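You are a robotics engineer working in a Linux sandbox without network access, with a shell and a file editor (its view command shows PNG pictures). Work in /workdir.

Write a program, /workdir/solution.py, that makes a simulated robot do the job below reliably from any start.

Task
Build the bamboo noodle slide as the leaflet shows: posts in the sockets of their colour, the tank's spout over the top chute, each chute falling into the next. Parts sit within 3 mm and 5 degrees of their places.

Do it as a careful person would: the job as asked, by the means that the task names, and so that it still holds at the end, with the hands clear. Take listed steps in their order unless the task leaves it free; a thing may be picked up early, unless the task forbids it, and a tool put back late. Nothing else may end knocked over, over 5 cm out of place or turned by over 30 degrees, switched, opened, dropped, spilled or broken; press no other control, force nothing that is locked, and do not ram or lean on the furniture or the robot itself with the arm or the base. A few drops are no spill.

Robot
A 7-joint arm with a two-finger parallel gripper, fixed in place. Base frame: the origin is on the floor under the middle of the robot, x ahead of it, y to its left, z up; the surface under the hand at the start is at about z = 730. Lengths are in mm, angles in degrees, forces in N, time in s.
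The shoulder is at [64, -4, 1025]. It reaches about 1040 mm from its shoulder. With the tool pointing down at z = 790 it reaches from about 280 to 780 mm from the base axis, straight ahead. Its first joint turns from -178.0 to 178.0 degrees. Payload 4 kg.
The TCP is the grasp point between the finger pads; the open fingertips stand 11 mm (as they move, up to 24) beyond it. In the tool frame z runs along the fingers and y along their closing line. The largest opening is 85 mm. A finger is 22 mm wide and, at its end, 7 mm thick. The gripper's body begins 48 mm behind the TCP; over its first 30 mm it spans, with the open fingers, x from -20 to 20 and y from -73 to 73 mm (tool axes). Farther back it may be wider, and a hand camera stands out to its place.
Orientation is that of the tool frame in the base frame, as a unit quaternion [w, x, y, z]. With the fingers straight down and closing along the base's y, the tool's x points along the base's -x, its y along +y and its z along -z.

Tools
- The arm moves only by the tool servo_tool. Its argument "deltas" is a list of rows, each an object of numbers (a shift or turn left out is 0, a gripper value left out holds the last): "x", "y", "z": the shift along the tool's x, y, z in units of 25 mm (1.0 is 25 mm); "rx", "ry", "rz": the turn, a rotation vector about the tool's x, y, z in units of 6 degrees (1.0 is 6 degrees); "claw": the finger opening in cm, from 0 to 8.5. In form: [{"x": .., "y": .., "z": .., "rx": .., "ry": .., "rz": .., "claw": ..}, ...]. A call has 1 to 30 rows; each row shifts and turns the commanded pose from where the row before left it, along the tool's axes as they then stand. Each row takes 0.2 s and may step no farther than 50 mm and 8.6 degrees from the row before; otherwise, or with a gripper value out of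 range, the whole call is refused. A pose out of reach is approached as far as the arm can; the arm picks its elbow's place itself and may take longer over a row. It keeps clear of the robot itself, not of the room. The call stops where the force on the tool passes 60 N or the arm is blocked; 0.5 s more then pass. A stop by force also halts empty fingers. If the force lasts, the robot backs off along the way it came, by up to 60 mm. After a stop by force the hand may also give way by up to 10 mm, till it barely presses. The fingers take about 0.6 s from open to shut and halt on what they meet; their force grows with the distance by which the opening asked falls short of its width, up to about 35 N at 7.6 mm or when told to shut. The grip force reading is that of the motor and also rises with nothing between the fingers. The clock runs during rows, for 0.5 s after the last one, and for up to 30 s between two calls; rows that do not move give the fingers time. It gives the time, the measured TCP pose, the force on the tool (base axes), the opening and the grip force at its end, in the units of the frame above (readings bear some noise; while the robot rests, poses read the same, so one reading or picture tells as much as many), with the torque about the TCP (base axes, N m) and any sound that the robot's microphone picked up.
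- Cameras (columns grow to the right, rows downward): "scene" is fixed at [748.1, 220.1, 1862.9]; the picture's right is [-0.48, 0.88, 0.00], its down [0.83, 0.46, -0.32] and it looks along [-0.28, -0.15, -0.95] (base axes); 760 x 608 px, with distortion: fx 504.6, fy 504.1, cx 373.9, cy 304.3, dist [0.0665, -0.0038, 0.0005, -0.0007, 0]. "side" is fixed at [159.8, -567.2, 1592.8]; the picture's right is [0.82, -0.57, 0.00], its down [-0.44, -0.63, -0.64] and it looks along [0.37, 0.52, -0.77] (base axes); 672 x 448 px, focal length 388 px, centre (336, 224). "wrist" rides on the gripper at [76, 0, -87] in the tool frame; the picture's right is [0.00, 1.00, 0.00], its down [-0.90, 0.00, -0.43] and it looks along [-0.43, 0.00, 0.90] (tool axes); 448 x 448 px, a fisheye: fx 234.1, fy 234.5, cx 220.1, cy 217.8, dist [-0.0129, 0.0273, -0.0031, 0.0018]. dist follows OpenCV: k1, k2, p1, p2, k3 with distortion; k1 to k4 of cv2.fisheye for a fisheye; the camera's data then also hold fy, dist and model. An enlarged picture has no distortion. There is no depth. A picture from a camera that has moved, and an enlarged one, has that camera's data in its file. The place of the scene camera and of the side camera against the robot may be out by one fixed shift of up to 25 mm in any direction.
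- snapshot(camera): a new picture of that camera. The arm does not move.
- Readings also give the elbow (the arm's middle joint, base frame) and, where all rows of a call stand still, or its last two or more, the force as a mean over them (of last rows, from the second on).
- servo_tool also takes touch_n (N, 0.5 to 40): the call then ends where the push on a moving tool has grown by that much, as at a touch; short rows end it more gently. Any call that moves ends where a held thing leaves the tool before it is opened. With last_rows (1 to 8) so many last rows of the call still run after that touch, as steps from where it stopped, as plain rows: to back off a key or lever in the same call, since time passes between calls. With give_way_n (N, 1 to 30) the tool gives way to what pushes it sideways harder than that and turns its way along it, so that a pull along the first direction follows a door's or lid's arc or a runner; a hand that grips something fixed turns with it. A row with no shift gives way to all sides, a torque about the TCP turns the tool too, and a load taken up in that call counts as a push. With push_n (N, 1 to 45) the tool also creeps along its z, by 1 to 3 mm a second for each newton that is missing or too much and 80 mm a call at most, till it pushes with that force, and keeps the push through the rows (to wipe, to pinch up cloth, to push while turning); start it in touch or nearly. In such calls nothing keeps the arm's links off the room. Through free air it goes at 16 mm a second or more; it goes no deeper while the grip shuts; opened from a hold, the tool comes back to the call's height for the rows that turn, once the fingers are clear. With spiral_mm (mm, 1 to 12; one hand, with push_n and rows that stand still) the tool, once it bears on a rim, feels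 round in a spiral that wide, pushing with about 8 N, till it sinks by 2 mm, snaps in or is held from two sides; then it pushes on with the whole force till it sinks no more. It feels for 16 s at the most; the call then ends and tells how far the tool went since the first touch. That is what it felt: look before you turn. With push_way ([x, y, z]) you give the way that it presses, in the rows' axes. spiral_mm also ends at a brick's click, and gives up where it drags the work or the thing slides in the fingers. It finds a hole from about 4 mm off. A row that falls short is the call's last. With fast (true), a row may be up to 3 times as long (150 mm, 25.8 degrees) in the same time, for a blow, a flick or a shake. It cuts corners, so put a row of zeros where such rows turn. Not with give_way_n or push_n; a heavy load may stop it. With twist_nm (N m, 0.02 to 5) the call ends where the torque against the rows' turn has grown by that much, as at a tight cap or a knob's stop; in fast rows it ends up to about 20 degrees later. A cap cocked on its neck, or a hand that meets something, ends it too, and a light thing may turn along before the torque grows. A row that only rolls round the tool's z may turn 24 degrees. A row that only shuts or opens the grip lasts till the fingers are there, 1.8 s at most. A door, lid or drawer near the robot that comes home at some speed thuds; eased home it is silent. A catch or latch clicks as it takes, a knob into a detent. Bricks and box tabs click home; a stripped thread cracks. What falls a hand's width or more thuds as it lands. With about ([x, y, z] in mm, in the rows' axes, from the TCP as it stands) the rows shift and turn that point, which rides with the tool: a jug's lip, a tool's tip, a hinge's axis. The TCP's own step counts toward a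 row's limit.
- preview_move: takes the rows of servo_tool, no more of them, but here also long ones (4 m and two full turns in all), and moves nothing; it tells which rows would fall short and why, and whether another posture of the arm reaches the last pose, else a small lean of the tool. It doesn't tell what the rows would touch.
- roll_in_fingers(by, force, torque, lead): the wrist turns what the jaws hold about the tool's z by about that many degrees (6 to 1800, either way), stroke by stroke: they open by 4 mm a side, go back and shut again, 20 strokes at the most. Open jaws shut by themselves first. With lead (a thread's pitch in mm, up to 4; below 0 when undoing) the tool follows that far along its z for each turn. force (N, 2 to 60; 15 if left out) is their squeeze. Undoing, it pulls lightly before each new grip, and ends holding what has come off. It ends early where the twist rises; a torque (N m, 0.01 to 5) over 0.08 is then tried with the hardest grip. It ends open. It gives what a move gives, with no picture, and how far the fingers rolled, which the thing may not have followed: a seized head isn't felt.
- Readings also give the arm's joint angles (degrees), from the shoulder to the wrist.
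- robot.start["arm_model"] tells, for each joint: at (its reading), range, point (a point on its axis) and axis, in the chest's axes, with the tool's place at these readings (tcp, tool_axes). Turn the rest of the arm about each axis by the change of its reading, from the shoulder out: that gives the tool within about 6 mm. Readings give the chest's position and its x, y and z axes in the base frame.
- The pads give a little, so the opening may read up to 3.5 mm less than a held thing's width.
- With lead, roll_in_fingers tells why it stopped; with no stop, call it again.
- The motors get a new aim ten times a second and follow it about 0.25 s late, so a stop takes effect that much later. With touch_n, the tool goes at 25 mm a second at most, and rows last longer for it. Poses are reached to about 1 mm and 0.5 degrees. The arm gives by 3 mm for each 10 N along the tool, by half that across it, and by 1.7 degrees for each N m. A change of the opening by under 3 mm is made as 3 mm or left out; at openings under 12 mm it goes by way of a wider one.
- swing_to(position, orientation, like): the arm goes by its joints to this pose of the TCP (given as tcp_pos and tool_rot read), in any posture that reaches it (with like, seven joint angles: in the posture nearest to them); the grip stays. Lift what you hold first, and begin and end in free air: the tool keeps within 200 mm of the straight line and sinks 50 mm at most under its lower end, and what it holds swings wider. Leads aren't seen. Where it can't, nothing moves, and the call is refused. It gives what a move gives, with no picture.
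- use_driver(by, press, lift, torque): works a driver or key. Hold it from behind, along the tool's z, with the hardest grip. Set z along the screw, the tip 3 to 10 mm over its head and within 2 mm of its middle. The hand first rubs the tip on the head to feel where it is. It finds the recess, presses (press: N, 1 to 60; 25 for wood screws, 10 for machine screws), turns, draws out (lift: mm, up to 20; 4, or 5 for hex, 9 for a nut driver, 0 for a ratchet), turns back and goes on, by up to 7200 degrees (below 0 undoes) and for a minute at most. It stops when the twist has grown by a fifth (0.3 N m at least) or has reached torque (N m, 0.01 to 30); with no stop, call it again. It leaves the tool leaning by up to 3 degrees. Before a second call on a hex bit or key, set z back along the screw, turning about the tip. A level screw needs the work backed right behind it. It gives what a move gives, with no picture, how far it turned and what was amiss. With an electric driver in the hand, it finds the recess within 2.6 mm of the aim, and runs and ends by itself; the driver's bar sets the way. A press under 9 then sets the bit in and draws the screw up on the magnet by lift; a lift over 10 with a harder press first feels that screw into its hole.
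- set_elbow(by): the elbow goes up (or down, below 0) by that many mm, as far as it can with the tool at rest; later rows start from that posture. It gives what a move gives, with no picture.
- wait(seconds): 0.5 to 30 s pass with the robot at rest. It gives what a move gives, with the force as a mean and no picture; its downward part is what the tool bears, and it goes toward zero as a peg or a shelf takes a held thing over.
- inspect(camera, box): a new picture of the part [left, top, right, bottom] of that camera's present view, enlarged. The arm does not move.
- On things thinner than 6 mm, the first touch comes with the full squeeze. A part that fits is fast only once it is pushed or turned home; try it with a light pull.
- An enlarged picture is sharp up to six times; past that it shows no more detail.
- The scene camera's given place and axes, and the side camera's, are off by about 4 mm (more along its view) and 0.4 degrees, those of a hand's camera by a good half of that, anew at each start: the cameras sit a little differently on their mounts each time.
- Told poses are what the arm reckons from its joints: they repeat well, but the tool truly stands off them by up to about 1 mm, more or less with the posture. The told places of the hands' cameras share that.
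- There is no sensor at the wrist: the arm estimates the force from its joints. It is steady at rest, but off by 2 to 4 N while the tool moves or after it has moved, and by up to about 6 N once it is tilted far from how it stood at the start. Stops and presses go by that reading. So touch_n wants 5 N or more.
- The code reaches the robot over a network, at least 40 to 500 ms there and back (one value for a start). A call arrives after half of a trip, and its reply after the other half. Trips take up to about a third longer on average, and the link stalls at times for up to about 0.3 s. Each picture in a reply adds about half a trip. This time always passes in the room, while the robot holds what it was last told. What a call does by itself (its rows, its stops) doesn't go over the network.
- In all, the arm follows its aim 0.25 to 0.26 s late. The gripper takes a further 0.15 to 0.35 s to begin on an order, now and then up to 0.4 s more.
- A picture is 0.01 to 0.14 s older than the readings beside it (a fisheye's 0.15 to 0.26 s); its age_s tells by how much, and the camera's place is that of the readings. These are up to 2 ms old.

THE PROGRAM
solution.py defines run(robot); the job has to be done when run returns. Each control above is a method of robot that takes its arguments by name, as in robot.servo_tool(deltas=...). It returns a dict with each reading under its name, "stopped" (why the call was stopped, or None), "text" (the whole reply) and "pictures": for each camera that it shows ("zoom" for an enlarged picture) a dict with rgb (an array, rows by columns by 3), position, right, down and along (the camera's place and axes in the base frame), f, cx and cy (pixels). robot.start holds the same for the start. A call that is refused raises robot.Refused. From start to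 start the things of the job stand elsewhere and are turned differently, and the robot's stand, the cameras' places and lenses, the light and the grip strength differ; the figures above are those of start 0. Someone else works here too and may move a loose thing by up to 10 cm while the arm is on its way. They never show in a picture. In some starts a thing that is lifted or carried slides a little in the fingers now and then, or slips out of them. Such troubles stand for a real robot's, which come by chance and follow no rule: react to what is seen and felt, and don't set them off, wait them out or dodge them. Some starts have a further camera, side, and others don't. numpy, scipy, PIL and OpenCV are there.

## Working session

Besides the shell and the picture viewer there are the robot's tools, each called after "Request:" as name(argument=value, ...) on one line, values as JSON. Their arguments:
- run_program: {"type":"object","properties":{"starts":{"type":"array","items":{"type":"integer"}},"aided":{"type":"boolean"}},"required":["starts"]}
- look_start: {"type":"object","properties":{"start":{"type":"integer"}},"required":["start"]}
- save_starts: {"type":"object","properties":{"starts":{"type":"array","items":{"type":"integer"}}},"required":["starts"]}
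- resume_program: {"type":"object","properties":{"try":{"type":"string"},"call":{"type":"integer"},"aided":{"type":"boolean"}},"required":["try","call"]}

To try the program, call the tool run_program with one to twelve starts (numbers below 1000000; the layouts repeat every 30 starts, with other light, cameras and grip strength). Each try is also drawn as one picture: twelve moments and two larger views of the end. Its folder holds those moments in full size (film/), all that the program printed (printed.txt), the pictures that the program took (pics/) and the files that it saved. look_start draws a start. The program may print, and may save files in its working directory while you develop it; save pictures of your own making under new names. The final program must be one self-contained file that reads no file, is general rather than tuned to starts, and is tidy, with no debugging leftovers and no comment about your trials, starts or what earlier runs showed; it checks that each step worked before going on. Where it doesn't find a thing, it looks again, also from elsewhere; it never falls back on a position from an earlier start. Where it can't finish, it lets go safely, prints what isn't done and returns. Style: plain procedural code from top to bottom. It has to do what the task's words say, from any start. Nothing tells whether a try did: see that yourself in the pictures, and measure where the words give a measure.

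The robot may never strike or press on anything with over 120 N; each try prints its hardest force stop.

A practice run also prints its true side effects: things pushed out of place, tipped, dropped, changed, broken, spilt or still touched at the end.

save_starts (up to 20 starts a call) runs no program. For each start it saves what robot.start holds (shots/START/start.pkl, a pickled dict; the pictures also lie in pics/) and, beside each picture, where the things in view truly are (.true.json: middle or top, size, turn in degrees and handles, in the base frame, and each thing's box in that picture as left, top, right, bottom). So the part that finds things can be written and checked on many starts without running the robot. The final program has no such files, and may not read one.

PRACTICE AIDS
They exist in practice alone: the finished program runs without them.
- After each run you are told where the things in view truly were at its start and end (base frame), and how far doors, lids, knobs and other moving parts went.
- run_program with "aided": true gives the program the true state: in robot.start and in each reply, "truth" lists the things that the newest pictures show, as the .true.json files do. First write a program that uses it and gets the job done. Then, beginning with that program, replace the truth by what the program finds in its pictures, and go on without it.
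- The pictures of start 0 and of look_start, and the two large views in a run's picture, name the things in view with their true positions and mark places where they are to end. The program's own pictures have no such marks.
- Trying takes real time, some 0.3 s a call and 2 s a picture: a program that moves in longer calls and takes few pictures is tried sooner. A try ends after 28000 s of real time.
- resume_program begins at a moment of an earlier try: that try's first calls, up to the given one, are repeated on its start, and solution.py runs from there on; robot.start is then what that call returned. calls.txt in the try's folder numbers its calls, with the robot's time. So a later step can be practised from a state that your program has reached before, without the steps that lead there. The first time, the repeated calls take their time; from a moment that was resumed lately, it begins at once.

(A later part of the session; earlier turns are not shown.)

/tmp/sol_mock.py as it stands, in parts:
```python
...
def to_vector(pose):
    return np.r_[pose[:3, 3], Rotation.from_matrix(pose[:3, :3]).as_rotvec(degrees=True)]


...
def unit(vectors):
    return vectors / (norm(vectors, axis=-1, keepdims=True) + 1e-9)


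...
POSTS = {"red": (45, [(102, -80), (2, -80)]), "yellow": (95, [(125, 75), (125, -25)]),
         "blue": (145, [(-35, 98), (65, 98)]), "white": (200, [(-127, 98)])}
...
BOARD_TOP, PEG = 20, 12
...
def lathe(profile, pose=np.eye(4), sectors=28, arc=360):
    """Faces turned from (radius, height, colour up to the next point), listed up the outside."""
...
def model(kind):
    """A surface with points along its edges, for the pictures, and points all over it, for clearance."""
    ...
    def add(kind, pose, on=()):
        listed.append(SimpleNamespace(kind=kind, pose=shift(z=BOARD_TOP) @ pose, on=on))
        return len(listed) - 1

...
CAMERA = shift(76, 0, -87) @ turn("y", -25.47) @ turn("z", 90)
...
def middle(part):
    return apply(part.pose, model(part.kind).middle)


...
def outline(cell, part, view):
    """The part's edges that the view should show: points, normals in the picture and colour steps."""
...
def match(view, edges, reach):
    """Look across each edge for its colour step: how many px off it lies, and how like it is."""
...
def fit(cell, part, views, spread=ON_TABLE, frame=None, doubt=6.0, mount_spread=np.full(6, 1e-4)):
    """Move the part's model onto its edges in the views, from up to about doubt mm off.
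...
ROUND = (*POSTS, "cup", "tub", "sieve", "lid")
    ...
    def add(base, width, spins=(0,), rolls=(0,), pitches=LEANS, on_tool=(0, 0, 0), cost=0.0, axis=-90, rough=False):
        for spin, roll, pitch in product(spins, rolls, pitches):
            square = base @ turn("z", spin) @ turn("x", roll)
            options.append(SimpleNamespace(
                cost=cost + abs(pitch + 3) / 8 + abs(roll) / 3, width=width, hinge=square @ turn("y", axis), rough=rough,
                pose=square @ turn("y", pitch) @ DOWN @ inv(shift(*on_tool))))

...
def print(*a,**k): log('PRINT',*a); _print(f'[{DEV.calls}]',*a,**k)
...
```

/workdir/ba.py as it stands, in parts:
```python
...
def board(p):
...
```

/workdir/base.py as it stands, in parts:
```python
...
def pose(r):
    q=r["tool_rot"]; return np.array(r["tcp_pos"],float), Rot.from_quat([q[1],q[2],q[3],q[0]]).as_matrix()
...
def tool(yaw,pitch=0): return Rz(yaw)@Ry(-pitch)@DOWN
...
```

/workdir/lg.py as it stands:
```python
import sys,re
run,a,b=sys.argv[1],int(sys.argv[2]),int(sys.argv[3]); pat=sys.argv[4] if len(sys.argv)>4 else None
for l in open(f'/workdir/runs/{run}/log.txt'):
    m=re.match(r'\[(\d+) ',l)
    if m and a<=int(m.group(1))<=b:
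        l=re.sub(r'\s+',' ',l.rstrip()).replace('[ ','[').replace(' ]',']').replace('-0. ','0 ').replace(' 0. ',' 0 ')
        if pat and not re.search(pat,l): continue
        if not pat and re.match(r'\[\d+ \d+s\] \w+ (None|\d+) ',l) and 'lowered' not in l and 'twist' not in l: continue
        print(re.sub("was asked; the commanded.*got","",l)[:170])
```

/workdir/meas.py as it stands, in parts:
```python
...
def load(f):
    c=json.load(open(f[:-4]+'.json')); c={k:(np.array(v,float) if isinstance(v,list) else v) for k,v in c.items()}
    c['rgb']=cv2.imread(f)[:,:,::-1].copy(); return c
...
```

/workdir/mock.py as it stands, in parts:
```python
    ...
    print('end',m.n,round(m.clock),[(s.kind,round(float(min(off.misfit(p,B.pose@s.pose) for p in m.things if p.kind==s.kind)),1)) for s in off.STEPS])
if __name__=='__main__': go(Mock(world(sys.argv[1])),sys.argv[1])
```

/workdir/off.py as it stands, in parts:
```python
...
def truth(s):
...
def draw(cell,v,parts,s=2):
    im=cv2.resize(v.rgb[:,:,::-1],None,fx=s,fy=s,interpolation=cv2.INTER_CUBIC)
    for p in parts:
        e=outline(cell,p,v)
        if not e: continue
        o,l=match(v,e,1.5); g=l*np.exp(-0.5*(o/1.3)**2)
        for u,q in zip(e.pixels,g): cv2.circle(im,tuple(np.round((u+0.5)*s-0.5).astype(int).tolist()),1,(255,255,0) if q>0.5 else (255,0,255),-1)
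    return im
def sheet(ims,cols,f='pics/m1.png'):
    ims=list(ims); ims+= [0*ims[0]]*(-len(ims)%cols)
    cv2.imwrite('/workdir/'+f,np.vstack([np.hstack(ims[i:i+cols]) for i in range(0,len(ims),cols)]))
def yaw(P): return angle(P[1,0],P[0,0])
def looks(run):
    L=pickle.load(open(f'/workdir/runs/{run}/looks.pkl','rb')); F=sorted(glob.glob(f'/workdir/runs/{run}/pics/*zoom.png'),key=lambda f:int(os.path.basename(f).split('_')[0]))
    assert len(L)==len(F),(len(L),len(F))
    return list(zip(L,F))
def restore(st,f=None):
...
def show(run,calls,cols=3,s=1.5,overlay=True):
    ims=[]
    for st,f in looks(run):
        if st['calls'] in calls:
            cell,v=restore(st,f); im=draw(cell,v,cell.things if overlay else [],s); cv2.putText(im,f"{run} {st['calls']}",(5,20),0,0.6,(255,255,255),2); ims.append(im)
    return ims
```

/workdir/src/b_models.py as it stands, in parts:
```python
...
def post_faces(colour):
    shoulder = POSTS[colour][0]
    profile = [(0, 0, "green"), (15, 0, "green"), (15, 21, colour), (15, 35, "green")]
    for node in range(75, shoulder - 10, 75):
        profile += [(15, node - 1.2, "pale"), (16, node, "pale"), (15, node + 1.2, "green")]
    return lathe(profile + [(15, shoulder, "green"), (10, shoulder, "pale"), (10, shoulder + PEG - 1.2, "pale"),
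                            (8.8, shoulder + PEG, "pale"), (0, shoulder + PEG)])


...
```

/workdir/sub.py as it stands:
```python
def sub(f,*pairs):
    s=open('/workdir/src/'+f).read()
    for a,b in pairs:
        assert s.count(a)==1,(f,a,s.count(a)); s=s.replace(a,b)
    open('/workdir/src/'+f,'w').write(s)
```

```bash
cd /workdir; python lg.py 018_start8 330 356 | cut -c1-150; echo; python lg.py 018_start9 215 233 | cut -c1-150; python lg.py 018_start9 233 300 "misfit|STEP"
```

```text
[331 627s] gripped 29.6 off [-0.46 -0.14 0.28 -0.07 -0.54 0.03] j3 10.0
[334 630s] fits red 0.45 n109 d [2.47 -0.64 -0.55 0 0.93 -0.05] at [363.96 338.72 764.05]
[334 630s] slip 2.7 0.45 [-0.82 -0.62 -1.9 -0.08 1.47] 29.6
[339 648s] fits red 0.37 n110 d [-0.28 1.54 -0.52 0.06 0.02 0.02] at [412.08 97.07 961.16]
[339 648s] slip 1.6 0.37 [-1.37 0.7 -3.28 -0.06 1.41] 29.6
[341 655s] fit board 0.67 n643 d [-0.38 0.15 0 0 0 -0.01] at [549.52 78.88 730.]
[344 659s] fits red 0.40 n115 d [-0.55 -0.3 0.14 -0.47 0.16 0.14] at [410.34 96.43 802.09]
[344 659s] slip 0.6 0.4 [-1.23 0.45 -2.88 0.08 1.91] 29.6
[346 666s] fit board 0.59 n212 d [-0.61 -0.85 -0.13 0 0. -0.12] at [549.28 77.88 729.87]
[351 677s] lowered -0.84 off [-1.07 -0.23 2.38 0.05 -0.71 -0.08] force [2.6 5. 6.2] j3 -2.2
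[355 682s] fits red 0.57 n112 d [0.52 2.19 -0.74 1.31 0.56 0.01] at [470.65 83.55 748.5]
[355 682s] misfit 1.69 [5.85 0.27 -1.37 0.81 -1.8 0.02]
[355 682s] PRINT Looking again, since the red doesn't sit right.

[215 405s] fits red 0.44 n123 d [-0.8 -0.6 0.48 0.19 0.98 -0.01] at [377.3 29.78 962.19]
[215 405s] slip 1.1 0.44 [-0.15 0.78 -1.86 -0.3 -2.58] 29.4
[217 410s] fit board 0.70 n65 d [-0.11 0.08 0 0. 0 0.12] at [517.23 179.02 730.]
[220 413s] fits red 0.40 n124 d [-1.01 -0.55 -0.16 0.02 0.14 0.03] at [375.43 30.32 803.02]
[220 413s] slip 1.2 0.4 [-0.29 0.79 -2.69 -0.27 -2.72] 29.4
[222 419s] fit board 0.67 n96 d [0.16 -0.22 -0.12 0 0 0.01] at [517.5 178.73 729.87]
[226 428s] stop servo_tool stopped in row 11: the force on the tool changed [0.0, 0.9, 0.1] [451.5, 73.8, 812.5]
[227 439s] stop servo_tool stopped in row 3: it sank and bears again, or is [-1.0, 1.6, 0.3] [450.7, 74.6, 793.6]
[227 439s] SPIRAL clock: 438.6 | tcp_pos: [450.7, 74.6, 793.6] [-1.0, 1.6, 0.3] [450.7, 74.6, 793.6]
[228 440s] lowered -3.17 off [1.07 -0.45 3.31 0.86 -5.74 0.81] force [-1.1 1.3 -0.1] j3 -0.9
[232 444s] fits red 0.50 n112 d [-1.92 0.09 0.45 -0.58 -3.17 -0.04] at [431.36 79.05 748.77]
[232 444s] misfit 1.73 [6.36 -0.57 -1.11 -0.36 -2.53 -1.2]
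[232 444s] PRINT Looking again, since the red doesn't sit right.
[265 491s] misfit 0.51 [1.95 -1.36 -0.13 -0.92 -2.11 0.]
[265 491s] misfit 0.67 [1.26 2.34 0.61 2.87 -1. 0.01]
[265 491s] misfit 0.21 [-0.08 -0.35 0.3 -0.92 -0.26 -0.]
[265 491s] ==== STEP 4 red real 542
[265 491s] misfit 0.68 [-2.66 -1.04 -1.02 -3.51 0.33 -106.31]
[265 491s] ==== STEP 5 red real 542
```

```bash
cd /workdir; cat > /tmp/v.py <<'E'
exec(open('/workdir/off.py').read())
ims=show('018_start0',[296,299,301],s=1.1)+show('018_start8',[344,346,355],s=1.1)+show('018_start9',[220,222,232],s=1.1)
print([i.shape for i in ims])
ims=[cv2.resize(i,(490,490)) for i in ims]
sheet(ims,3)
for s in 0,8,9:
    b=[t for t in truth(s) if t.kind=='board'][0]; print(s,b.pose[:3,3],yaw(b.pose))
E
python /tmp/v.py; for s in 0 8 9; do python lg.py 018_start$s 0 400 "take red|mount|board (None)"; done
```

```text
[(493, 493, 3), (493, 493, 3), (493, 493, 3), (493, 493, 3), (493, 493, 3), (493, 493, 3), (493, 493, 3), (493, 493, 3), (493, 493, 3)]
0 [432.  54. 730.] -92.0
8 [551.  80. 730.] -91.0
9 [518. 180. 730.] -90.0
[52 94s] mount [-1.01 -3.41 1.24 0.05 -0.27 0.39]
[52 94s] board None 0.75 [432.09 53.41 730.] -93 1.0
[195 324s] take red [310.29 263.56 730.] cost 6.9 tilt 0 joints [46. 34. 122. 0 24. 28.] goal [347.45 -44.78 750.] w 30
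[231 379s] take red [445.77 611.09 730.] cost 8.7 tilt 12 joints [63. 72. 32. 12. 74. 99.] goal [352.08 55.11 750.] w 30
[274 438s] mount [-1.01 -3.41 1.24 0.05 -0.27 0.39]
[274 438s] board None 0.59 [432.33 54.55 730.] -92 1.0
[274 438s] take red [499.69 653.28 730.] cost 9.2 tilt 45 joints [66. 62. 74. 80. 25. 74.] goal [352.32 55.69 750.] w 30
[360 595s] mount [-1.01 -3.41 1.24 0.05 -0.27 0.39]
[360 595s] board None 0.59 [432.29 54.56 730.] -92 1.0
[360 595s] take red [480.9 -329.81 745.] cost 11.3 tilt 45 joints [-9. 53. 112. 84. 44. -158.] goal [352.28 55.72 750.] w 30
[53 114s] mount [1.12 -0.17 -3.75 -0.21 0.13 0.07]
[53 114s] board None 0.76 [550.08 78.64 730.] -91 1.0
[107 232s] mount [1.12 -0.17 -3.75 -0.21 0.13 0.07]
[107 232s] board None 0.72 [549.91 78.79 730.] -91 1.0
[146 295s] mount [1.12 -0.17 -3.75 -0.21 0.13 0.07]
[146 295s] board None 0.73 [549.89 78.73 730.] -91 1.0
[287 545s] take red [364.67 104.8 730.] cost 6.7 tilt 0 joints [19. 32. 130. 0 18. -5.] goal [467.6 -21.43 750.] w 30
[318 600s] take red [362.65 339.86 730.] cost 8.8 tilt 45 joints [78. 48. 125. 94. 44. 10.] goal [469.87 78.55 750.] w 30
[387 734s] mount [1.12 -0.17 -3.75 -0.21 0.13 0.07]
[387 734s] board None 0.62 [549.49 78.86 730.] -91 1.0
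[53 105s] mount [-1.11 1.07 -1.27 -0.04 -0.11 0.1]
[53 105s] board None 0.78 [517.34 178.95 730.] -90 1.0
[195 359s] take red [384.41 464.49 730.] cost 8.5 tilt 45 joints [70. 48. 122. 133. 38. 10.] goal [437.17 77.08 750.] w 30
[265 491s] mount [-1.11 1.07 -1.27 -0.04 -0.11 0.1]
[265 491s] board None 0.67 [516.78 178.95 730.] -90 1.0
[265 491s] take red [466.48 455.01 730.] cost 10.0 tilt 12 joints [48. 66. 47. 0 80. -1.] goal [436.78 176.93 750.] w 30
```

View /workdir/pics/m1.png

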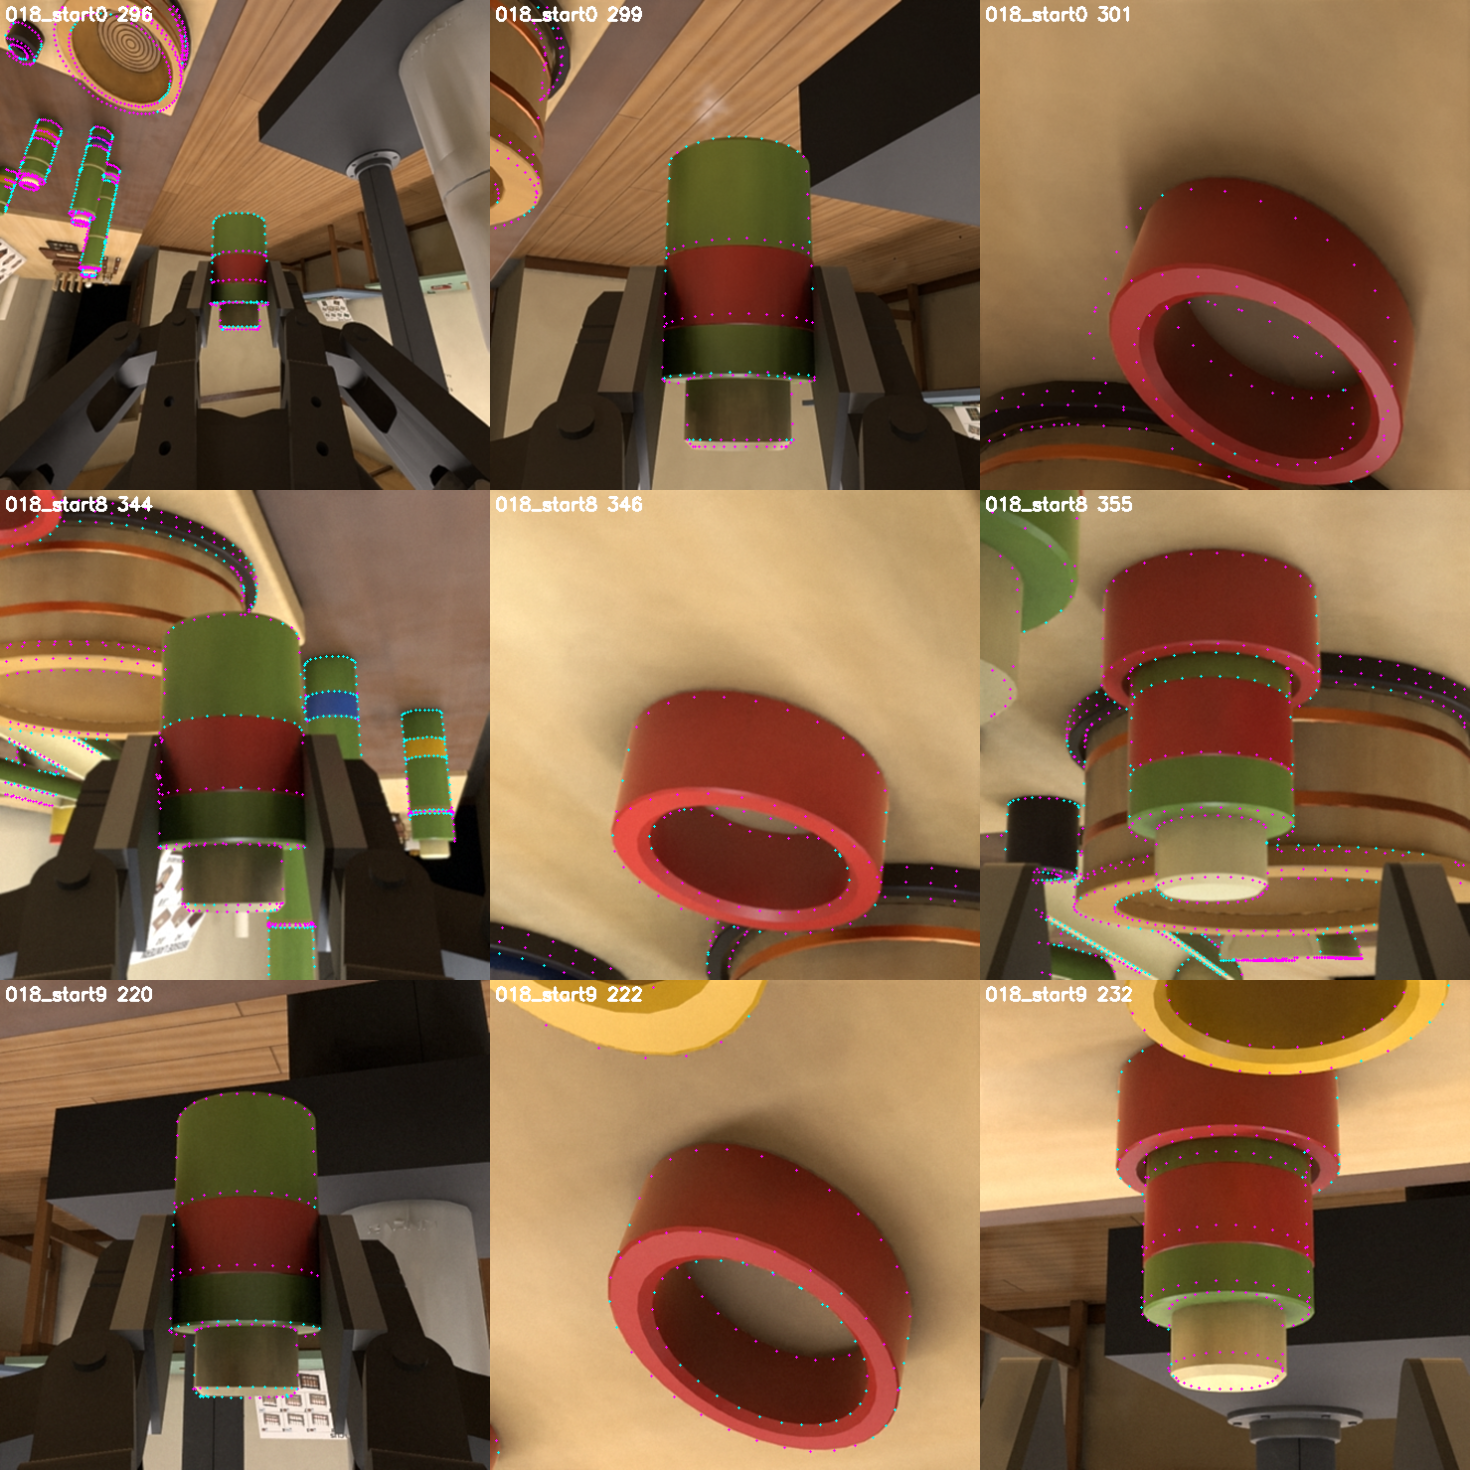

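```bash
cd /workdir; python - <<'E'
import json,glob
seen=set()
for f in sorted(glob.glob('shots/0/pics/*.true.json')):
    for t in json.load(open(f))['things']:
        if t['name'] not in seen: seen.add(t['name']); print({k:v for k,v in t.items() if k!='box'})
E
cat > /tmp/v.py <<'E'
exec(open('/workdir/off.py').read())
ims=[]
for run,calls in ('018_start0',[299]),('018_start9',[220,232]),('018_start8',[344]):
    for st,f in looks(run):
        if st['calls'] in calls:
            cell,v=restore(st,f); im=cv2.resize(v.rgb[:,:,::-1],None,fx=2,fy=2,interpolation=cv2.INTER_CUBIC); ims.append(im[150:870,260:640]); print(v.f)
sheet(ims,4)
E
python /tmp/v.py
```

```text
{'name': 'noodle slide board', 'centre': [432.0, 54.0, 752.0], 'size': [330.0, 270.0, 44.0], 'yaw': -92.0, 'tilt': 0, 'foot_top_z': [730.0, 774.0]}
{'name': 'short bamboo post', 'centre': [310.0, 262.0, 758.0], 'size': [30.0, 30.0, 57.0], 'yaw': 85.0, 'tilt': 0, 'foot_top_z': [730.0, 787.0]}
{'name': 'medium bamboo post', 'centre': [462.0, 343.0, 784.0], 'size': [30.0, 30.0, 107.0], 'yaw': -69.0, 'tilt': 0, 'foot_top_z': [730.0, 837.0]}
{'name': 'long bamboo post', 'centre': [390.0, 323.0, 808.0], 'size': [30.0, 30.0, 157.0], 'yaw': -7.0, 'tilt': 0, 'foot_top_z': [730.0, 887.0]}
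{'name': 'tank bamboo post', 'centre': [373.0, 422.0, 836.0], 'size': [30.0, 30.0, 212.0], 'yaw': -95.0, 'tilt': 0, 'foot_top_z': [730.0, 942.0]}
{'name': 'bamboo chute', 'centre': [766.0, 374.0, 758.0], 'size': [201.0, 46.0, 56.0], 'yaw': -45.0, 'tilt': 0, 'foot_top_z': [730.0, 786.0]}
{'name': 'bamboo water tank', 'centre': [321.0, -398.0, 760.0], 'size': [88.0, 54.0, 60.0], 'yaw': -93.0, 'tilt': 0, 'foot_top_z': [730.0, 790.0]}
{'name': 'tank lid', 'centre': [343.0, -295.0, 744.0], 'size': [56.0, 56.0, 28.0], 'yaw': 170.0, 'tilt': 0, 'foot_top_z': [730.0, 758.0]}
{'name': 'catch tub', 'centre': [368.0, -185.0, 751.0], 'size': [100.0, 100.0, 42.0], 'yaw': -90.0, 'tilt': 0, 'foot_top_z': [730.0, 772.0]}
{'name': 'bamboo sieve', 'centre': [490.0, -199.0, 746.0], 'size': [104.0, 104.0, 32.0], 'yaw': -94.0, 'tilt': 0, 'foot_top_z': [730.0, 762.0]}
{'name': 'dipping cup', 'centre': [492.0, -313.0, 754.0], 'size': [56.0, 53.0, 48.0], 'yaw': 36.0, 'tilt': 0, 'foot_top_z': [730.0, 778.0]}
585.6
583.2
930.6
589.5
```

View /workdir/pics/m1.png

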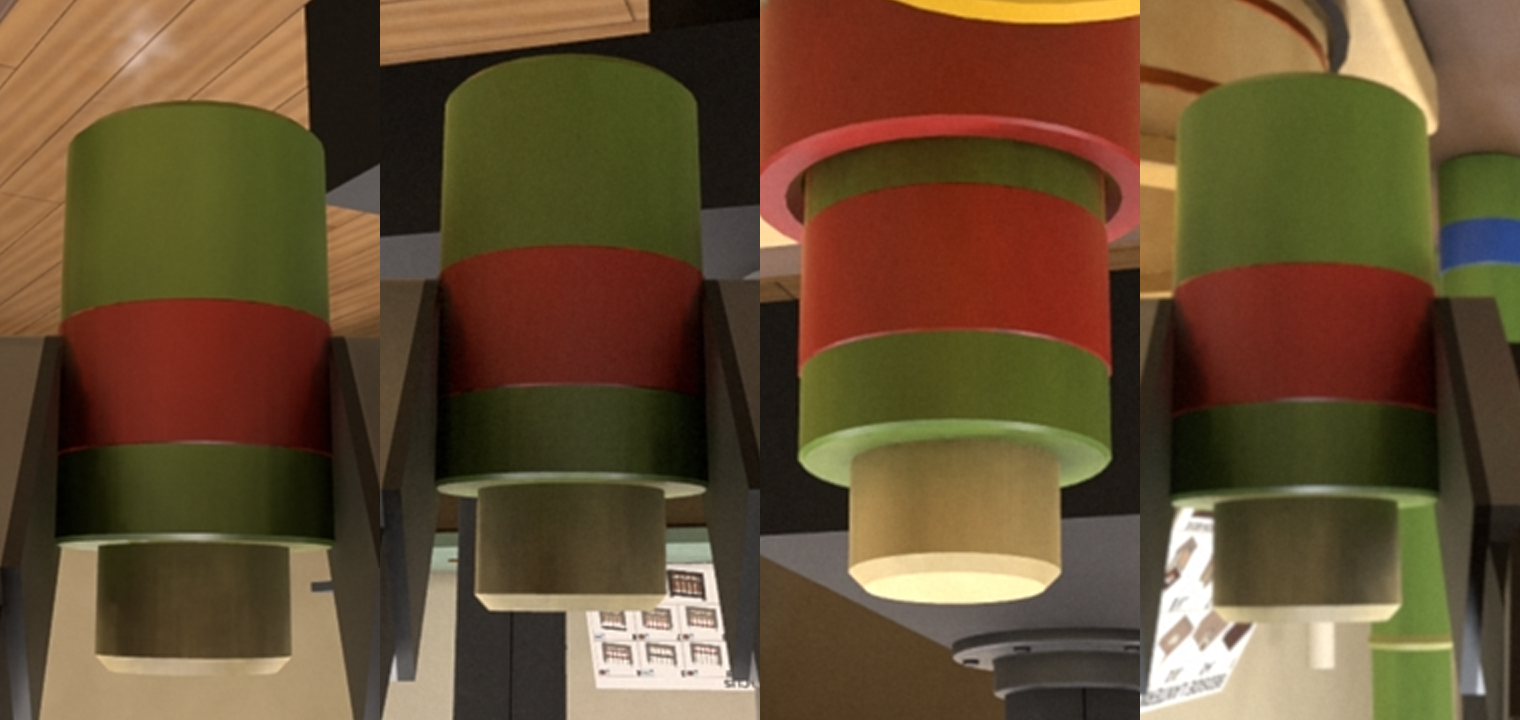

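```bash
cd /workdir; cat > t_prof.py <<'E'
exec(open('/workdir/off.py').read())
PAR=dict(foot=1.5,lo=21.,hi=35.,peg=10.,ch=1.5,band=15.0)
def post_faces(colour):
    p=SimpleNamespace(**PAR)
    shoulder = POSTS[colour][0]
    profile = [(0, 0, "green"), (15-p.foot, 0, "green"), (15, p.foot, "green"), (15, p.lo, colour), (15, p.hi, "green")]
    for node in range(75, shoulder - 10, 75):
        profile += [(15, node - 1.2, "pale"), (16, node, "pale"), (15, node + 1.2, "green")]
    return lathe(profile + [(15, shoulder, "green"), (p.peg, shoulder, "pale"), (p.peg, shoulder + PEG - p.ch, "pale"),
                            (p.peg-p.ch, shoulder + PEG, "pale"), (0, shoulder + PEG)])
data=[]
for run,calls in ('018_start0',[289,294,299]),('018_start9',[210,215,220,232]),('018_start8',[334,339,344,355]):
    for st,f in looks(run):
        if st['calls'] in calls:
            cell,v=restore(st,f)
            part=cell.held or min((p for p in cell.things if p.kind=='red'),key=lambda p:norm(p.pose[:3,3]-cell.tool[:3,3]))
            data.append((cell,v,part,part.pose.copy()))
def total(show=False):
    model.cache_clear(); t=0; ims=[]
    for cell,v,part,P in data:
        part.pose=P
        for d in 6,2,1: fit(cell,part,[v],np.array([5,5,5,3,3,1e-3]),doubt=d)
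        e=outline(cell,part,v); o,l=match(v,e,2); t+=(l*np.exp(-0.5*(o/0.7)**2)).mean()
        if show: print(v.calls,round(part.score,2),to_vector(inv(P)@part.pose),part.pose[:3,3], cell.held and to_vector(inv(cell.grasp.hinge)@cell.grasp.pose@inv(cell.tool)@part.pose@cell.grasp.hinge)[:5]); ims.append(cv2.resize(draw(cell,v,[part],1.5),(400,400)))
    if show: sheet(ims,4)
    return t/len(data)
best=total(); print(best)
for step in 0.5,0.25:
  for k in 'foot','lo','hi','peg','ch':
    for s in 1,-1:
        while True:
            PAR[k]+=s*step; t=total()
            if t>best: best=t
            else: PAR[k]-=s*step; break
    print(k,PAR,round(best,3))
total(True)
E
time python t_prof.py
```

```text
0.3263286130829772
foot {'foot': 1.5, 'lo': 21.0, 'hi': 35.0, 'peg': 10.0, 'ch': 1.5, 'band': 15.0} 0.326
lo {'foot': 1.5, 'lo': 22.5, 'hi': 35.0, 'peg': 10.0, 'ch': 1.5, 'band': 15.0} 0.4
hi {'foot': 1.5, 'lo': 22.5, 'hi': 35.0, 'peg': 10.0, 'ch': 1.5, 'band': 15.0} 0.4
peg {'foot': 1.5, 'lo': 22.5, 'hi': 35.0, 'peg': 10.0, 'ch': 1.5, 'band': 15.0} 0.4
ch {'foot': 1.5, 'lo': 22.5, 'hi': 35.0, 'peg': 10.0, 'ch': 1.5, 'band': 15.0} 0.4
foot {'foot': 1.5, 'lo': 22.5, 'hi': 35.0, 'peg': 10.0, 'ch': 1.5, 'band': 15.0} 0.4
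lo {'foot': 1.5, 'lo': 22.5, 'hi': 35.0, 'peg': 10.0, 'ch': 1.5, 'band': 15.0} 0.4
hi {'foot': 1.5, 'lo': 22.5, 'hi': 35.25, 'peg': 10.0, 'ch': 1.5, 'band': 15.0} 0.4
peg {'foot': 1.5, 'lo': 22.5, 'hi': 35.25, 'peg': 10.0, 'ch': 1.5, 'band': 15.0} 0.4
ch {'foot': 1.5, 'lo': 22.5, 'hi': 35.25, 'peg': 10.0, 'ch': 1.25, 'band': 15.0} 0.402
289 0.52 [ 0.92  0.42 -1.17  0.71 -1.2   0.  ] [497.04 653.89 763.73] [-1.3   0.18  0.11  0.25 -1.22]
294 0.54 [-1.08  0.33 -0.21  0.8   0.13  0.  ] [278.58  65.93 961.34] [-1.45  0.24 -0.73  0.27 -1.41]
299 0.5 [-2.37  0.34  0.21  0.77  0.69 -0.01] [277.86  67.   802.79] [-1.18  0.35 -0.52  0.21 -1.5 ]
210 0.48 [ 0.28 -0.19 -0.7  -0.13 -1.27 -0.  ] [385.68 465.34 763.7 ] [-0.62 -0.42  0.67 -0.24 -1.34]
215 0.52 [-1.18  1.15  0.53  0.48 -0.48  0.  ] [379.47  29.01 962.23] [-0.16  0.74  0.14 -0.28 -2.07]
220 0.46 [-3.25  0.47 -0.02  0.23  0.81 -0.01] [379.32  28.78 803.11] [-0.3   1.13  0.92 -0.3  -1.78]
232 0.53 [-6.7   0.77  1.96  0.3   4.61 -0.03] [438.08  76.59 749.72] None
334 0.53 [ 0.8  -0.83 -0.7  -0.41 -2.27 -0.01] [362.74 338.59 763.9 ] [-0.96 -0.48  1.16 -0.03 -1.73]
339 0.43 [-1.2   1.55 -0.23 -0.54 -2.89 -0.01] [411.15  94.6  961.46] [-1.01  1.25  0.97 -0.08 -1.42]
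344 0.49 [-2.14 -0.39  0.16 -0.62 -2.98 -0.01] [410.06  95.01 802.12] [-1.16  0.67  0.57 -0.06 -1.57]
355 0.49 [-0.15  1.41  0.65  0.38  1.36 -0.01] [467.88 -22.83 749.47] None
real	0m34.652s
user	0m34.628s
sys	0m0.164s
```

```bash
cd /workdir; cp -r src src_018; python - <<'E'
from sub import sub
sub('b_models.py',
('''    profile = [(0, 0, "green"), (15, 0, "green"), (15, 21, colour), (15, 35, "green")]''',
 '''    profile = [(0, 0, "green"), (13.5, 0, "green"), (15, 1.5, "green"), (15, 22.5, colour), (15, 35.2, "green")]'''),
('''(10, shoulder + PEG - 1.2, "pale"),
                            (8.8, shoulder + PEG, "pale")''','''(10, shoulder + PEG - 1.5, "pale"),
                            (8.5, shoulder + PEG, "pale")'''))
E
cat > t_close.py <<'E'
exec(open('/workdir/off.py').read())
def closeups(kind, runs, most=12, seed=0):
    out=[]
    for run in runs:
        for st,f in looks(run):
            cell=restore(st); eye=(st['tool']@CAMERA)
            c=json.load(open(f[:-4]+'.json')); ax=np.array(c['along'])
            if c['f']<420 and kind not in('chute','flag','blue','white'): continue
            if c['f']<300: continue
            for i,p in enumerate(cell.things):
                if p.kind!=kind: continue
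                d=middle(p)-eye[:3,3]
                if norm(d)<300 and unit(d)@ax>0.97: out.append((st,f,i))
    rng=np.random.default_rng(seed); rng.shuffle(out); res=[]
    for st,f,i in out:
        cell,v=restore(st,f); p=cell.things[i]
        for d in 6,2,1: fit(cell,p,[v],np.array([4,4,4,3,3,1e-3 if kind in ROUND else 3]),doubt=d)
        if p.score>0.3 and p.edges>80: res.append((cell,v,p,p.pose.copy()))
        if len(res)==most: break
    return res
RUNS=[f'018_start{s}' for s in (0,3,8,9,10,11,12)]
if __name__=='__main__':
    ims=[]
    for kind in sys.argv[1:]:
        for cell,v,p,P in closeups(kind,RUNS,4 if len(sys.argv)>2 else 9):
            im=cv2.resize(draw(cell,v,[p],2),(500,500),interpolation=cv2.INTER_AREA); cv2.putText(im,f"{kind} {p.score:.2f}",(5,20),0,0.6,(255,255,255),2); ims.append(im)
    sheet(ims,4 if len(sys.argv)>2 else 3)
E
time python t_close.py tank lid cup
```

```text
real	0m2.699s
user	0m2.669s
sys	0m0.092s
```

View /workdir/pics/m1.png

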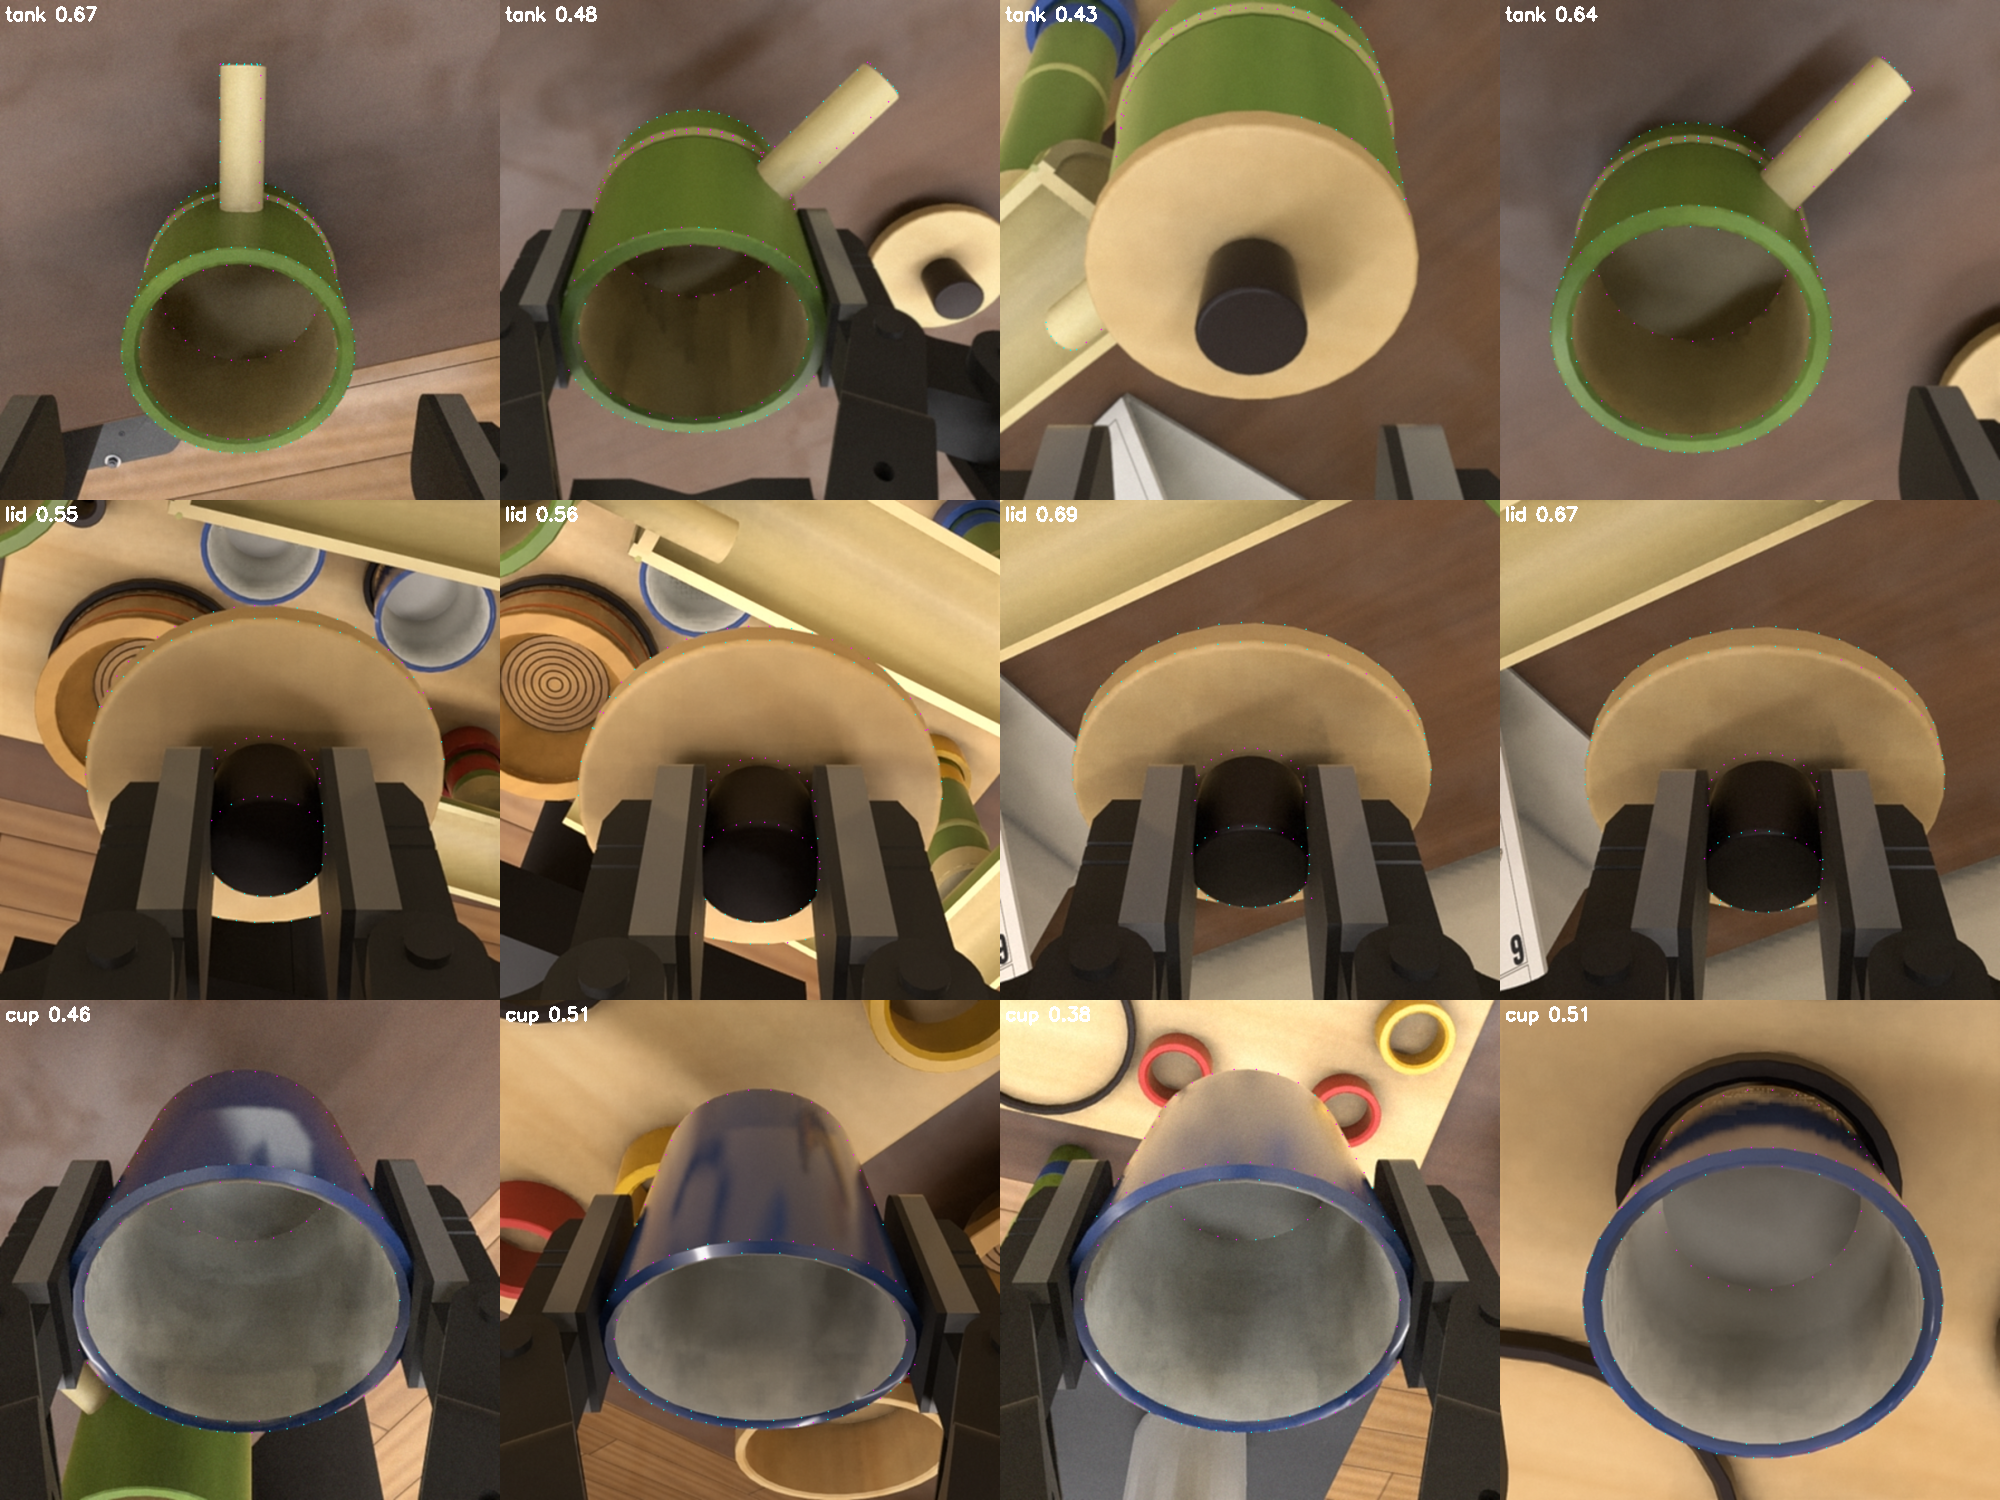

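```bash
cd /workdir; sed -n '290,311p' runs/018_start0/trace.txt | cut -c1-190; cat > /tmp/v.py <<'E'
exec(open('/workdir/off.py').read())
for run,calls in ('018_start0',[296,301,318]),('018_start8',[341,346]),('018_start9',[217,222]):
  for st,f in looks(run):
    if st['calls'] in calls:
        cell,v=restore(st,f); P=cell.board.pose
        for sp in [3,3,0.01,1e-3,1e-3,1e-3],[5,5,5,1e-3,1e-3,1e-3]:
            cell.board.pose=P
            for d in 8,2: fit(cell,cell.board,[v],np.array(sp),doubt=d)
            print(run,st['calls'],round(cell.board.score,2),cell.board.edges,cell.board.pose[:3,3]-P[:3,3],'eye',v.told[:3,3],'along',v.told[:3,2],'right',v.told[:3,0])
E
python /tmp/v.py
```

```text
290 servo_tool [485.0, 646.6, 1010.0] [0.9, 0.7, -3.8] 30.0 35.0 [66.5, 43.6, 0.2, 65.1, 41.1, 40.4, 118.4] 
291 swing_to [505.7, 141.8, 933.6] [0.8, -0.5, -0.8] 30.0 34.9 [21.7, 29.2, -0.3, 89.6, 7.5, 64.1, 44.4] 
292 swing_to [285.1, 54.5, 1009.0] [1.7, 0.6, 0.3] 30.0 35.0 [-22.4, 14.8, 0.4, 114.5, -26.2, 87.4, -29.5] 
293 wait [285.3, 54.5, 1009.0] [1.8, 0.6, 0.3] 30.0 34.9 [-22.4, 14.8, 0.4, 114.4, -26.2, 87.4, -29.5] 
294 inspect None None None None None [141, 155, 302, 317]
295 wait [285.3, 54.5, 1009.0] [1.6, 0.8, 0.4] 30.0 34.9 [-22.4, 14.8, 0.4, 114.4, -26.2, 87.4, -29.5] 
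296 inspect None None None None None [64, 64, 384, 384]
297 servo_tool [284.1, 55.9, 850.0] [1.1, 1.3, 1.0] 30.0 34.6 [-22.6, 34.9, 0.0, 125.1, -30.7, 59.9, -14.7] 
298 wait [284.5, 55.8, 850.2] [1.1, 1.3, 1.1] 30.0 34.3 [-22.6, 34.9, 0.0, 125.0, -30.7, 60.0, -14.7] 
299 inspect None None None None None [141, 156, 302, 316]
300 wait [284.4, 55.8, 850.2] [1.2, 1.2, 0.9] 30.0 35.4 [-22.6, 34.9, 0.0, 125.0, -30.7, 60.0, -14.7] 
301 inspect None None None None None [75, 47, 166, 138]
302 servo_tool [357.3, 40.4, 850.3] [1.2, 0.4, -0.1] 30.0 35.0 [-20.2, 39.3, 0.5, 111.3, -29.8, 67.3, -20.7] 
303 servo_tool [357.4, 40.3, 832.4] [2.1, 0.8, 0.9] 30.0 34.7 [-20.1, 41.2, 0.4, 111.9, -30.3, 64.6, -19.5] 
304 wait [357.5, 40.2, 832.8] [2.2, 0.7, 0.8] 30.0 34.9 [-20.1, 41.2, 0.4, 111.9, -30.3, 64.6, -19.5] 
305 servo_tool [357.8, 40.7, 813.1] [1.0, -0.2, 1.3] 30.0 34.8 [-20.2, 43.9, 0.2, 112.0, -31.0, 62.1, -17.9] 
306 servo_tool [353.3, 48.2, 806.8] [1.3, 0.3, 0.3] 29.5 34.6 [-21.8, 45.6, -1.0, 113.1, -32.7, 61.3, -15.4] 
307 wait [353.5, 48.1, 806.9] [1.2, 0.3, 0.9] 29.5 34.5 [-21.8, 45.6, -0.9, 113.0, -32.7, 61.4, -15.4] 
308 servo_tool [357.0, 40.6, 850.0] [2.2, 0.3, -0.6] 29.5 34.7 [-20.1, 39.1, 0.5, 111.4, -29.8, 67.1, -20.7] 
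309 servo_tool [285.4, 55.2, 850.0] [3.2, 0.3, 0.0] 29.5 34.6 [-22.0, 34.5, 0.3, 125.1, -30.6, 59.6, -15.0] 
310 wait [285.6, 55.1, 849.9] [3.3, 0.3, -0.2] 29.5 35.1 [-22.0, 34.5, 0.3, 125.0, -30.6, 59.6, -15.0] 
311 inspect None None None None None [141, 157, 301, 317]
018_start0 296 0.56 143 [-2.48 -3.75 -0.  ] eye [ 338.   -46.8 1019.1] along [-0.43  0.83 -0.36] right [-0.89 -0.46 -0.  ]
018_start0 296 0.72 145 [-2.35 -2.38 -4.36] eye [ 338.   -46.8 1019.1] along [-0.43  0.83 -0.36] right [-0.89 -0.46 -0.  ]
018_start0 301 0.5 114 [-2.65 -3.   -0.  ] eye [336.7 -46.  860.8] along [-0.43  0.83 -0.36] right [-0.89 -0.46 -0.  ]
018_start0 301 0.51 114 [-2.57 -2.67 -0.37] eye [336.7 -46.  860.8] along [-0.43  0.83 -0.36] right [-0.89 -0.46 -0.  ]
018_start0 318 0.41 134 [ 1.42 -3.02 -0.  ] eye [ 483.  -315.2 1113.4] along [-0.02 -0.04 -1.  ] right [-1.   -0.    0.02]
018_start0 318 0.41 135 [ 1.38 -2.73 -0.62] eye [ 483.  -315.2 1113.4] along [-0.02 -0.04 -1.  ] right [-1.   -0.    0.02]
018_start8 341 0.67 643 [-0.37  0.15 -0.  ] eye [ 375.   -30.4 1012.6] along [ 0.26  0.91 -0.31] right [-0.96  0.28  0.  ]
018_start8 341 0.67 643 [-0.17  0.36 -0.42] eye [ 375.   -30.4 1012.6] along [ 0.26  0.91 -0.31] right [-0.96  0.28  0.  ]
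018_start8 346 0.58 127 [-0.83 -0.89  0.  ] eye [373.9 -30.  853.2] along [ 0.26  0.91 -0.31] right [-0.96  0.28  0.  ]
018_start8 346 0.58 127 [-0.88 -0.94  0.04] eye [373.9 -30.  853.2] along [ 0.26  0.91 -0.31] right [-0.96  0.28  0.  ]
018_start9 217 0.71 64 [-0.16 -0.17  0.  ] eye [ 502.5   -3.1 1019.2] along [-0.9   0.24 -0.36] right [-0.25 -0.97  0.  ]
018_start9 217 0.71 64 [ 0.01 -0.54  0.47] eye [ 502.5   -3.1 1019.2] along [-0.9   0.24 -0.36] right [-0.25 -0.97  0.  ]
018_start9 222 0.66 96 [ 0.24 -0.34 -0.  ] eye [501.6  -3.1 860.1] along [-0.9   0.24 -0.36] right [-0.25 -0.97  0.  ]
018_start9 222 0.67 96 [ 0.15 -0.2  -0.18] eye [501.6  -3.1 860.1] along [-0.9   0.24 -0.36] right [-0.25 -0.97  0.  ]
```

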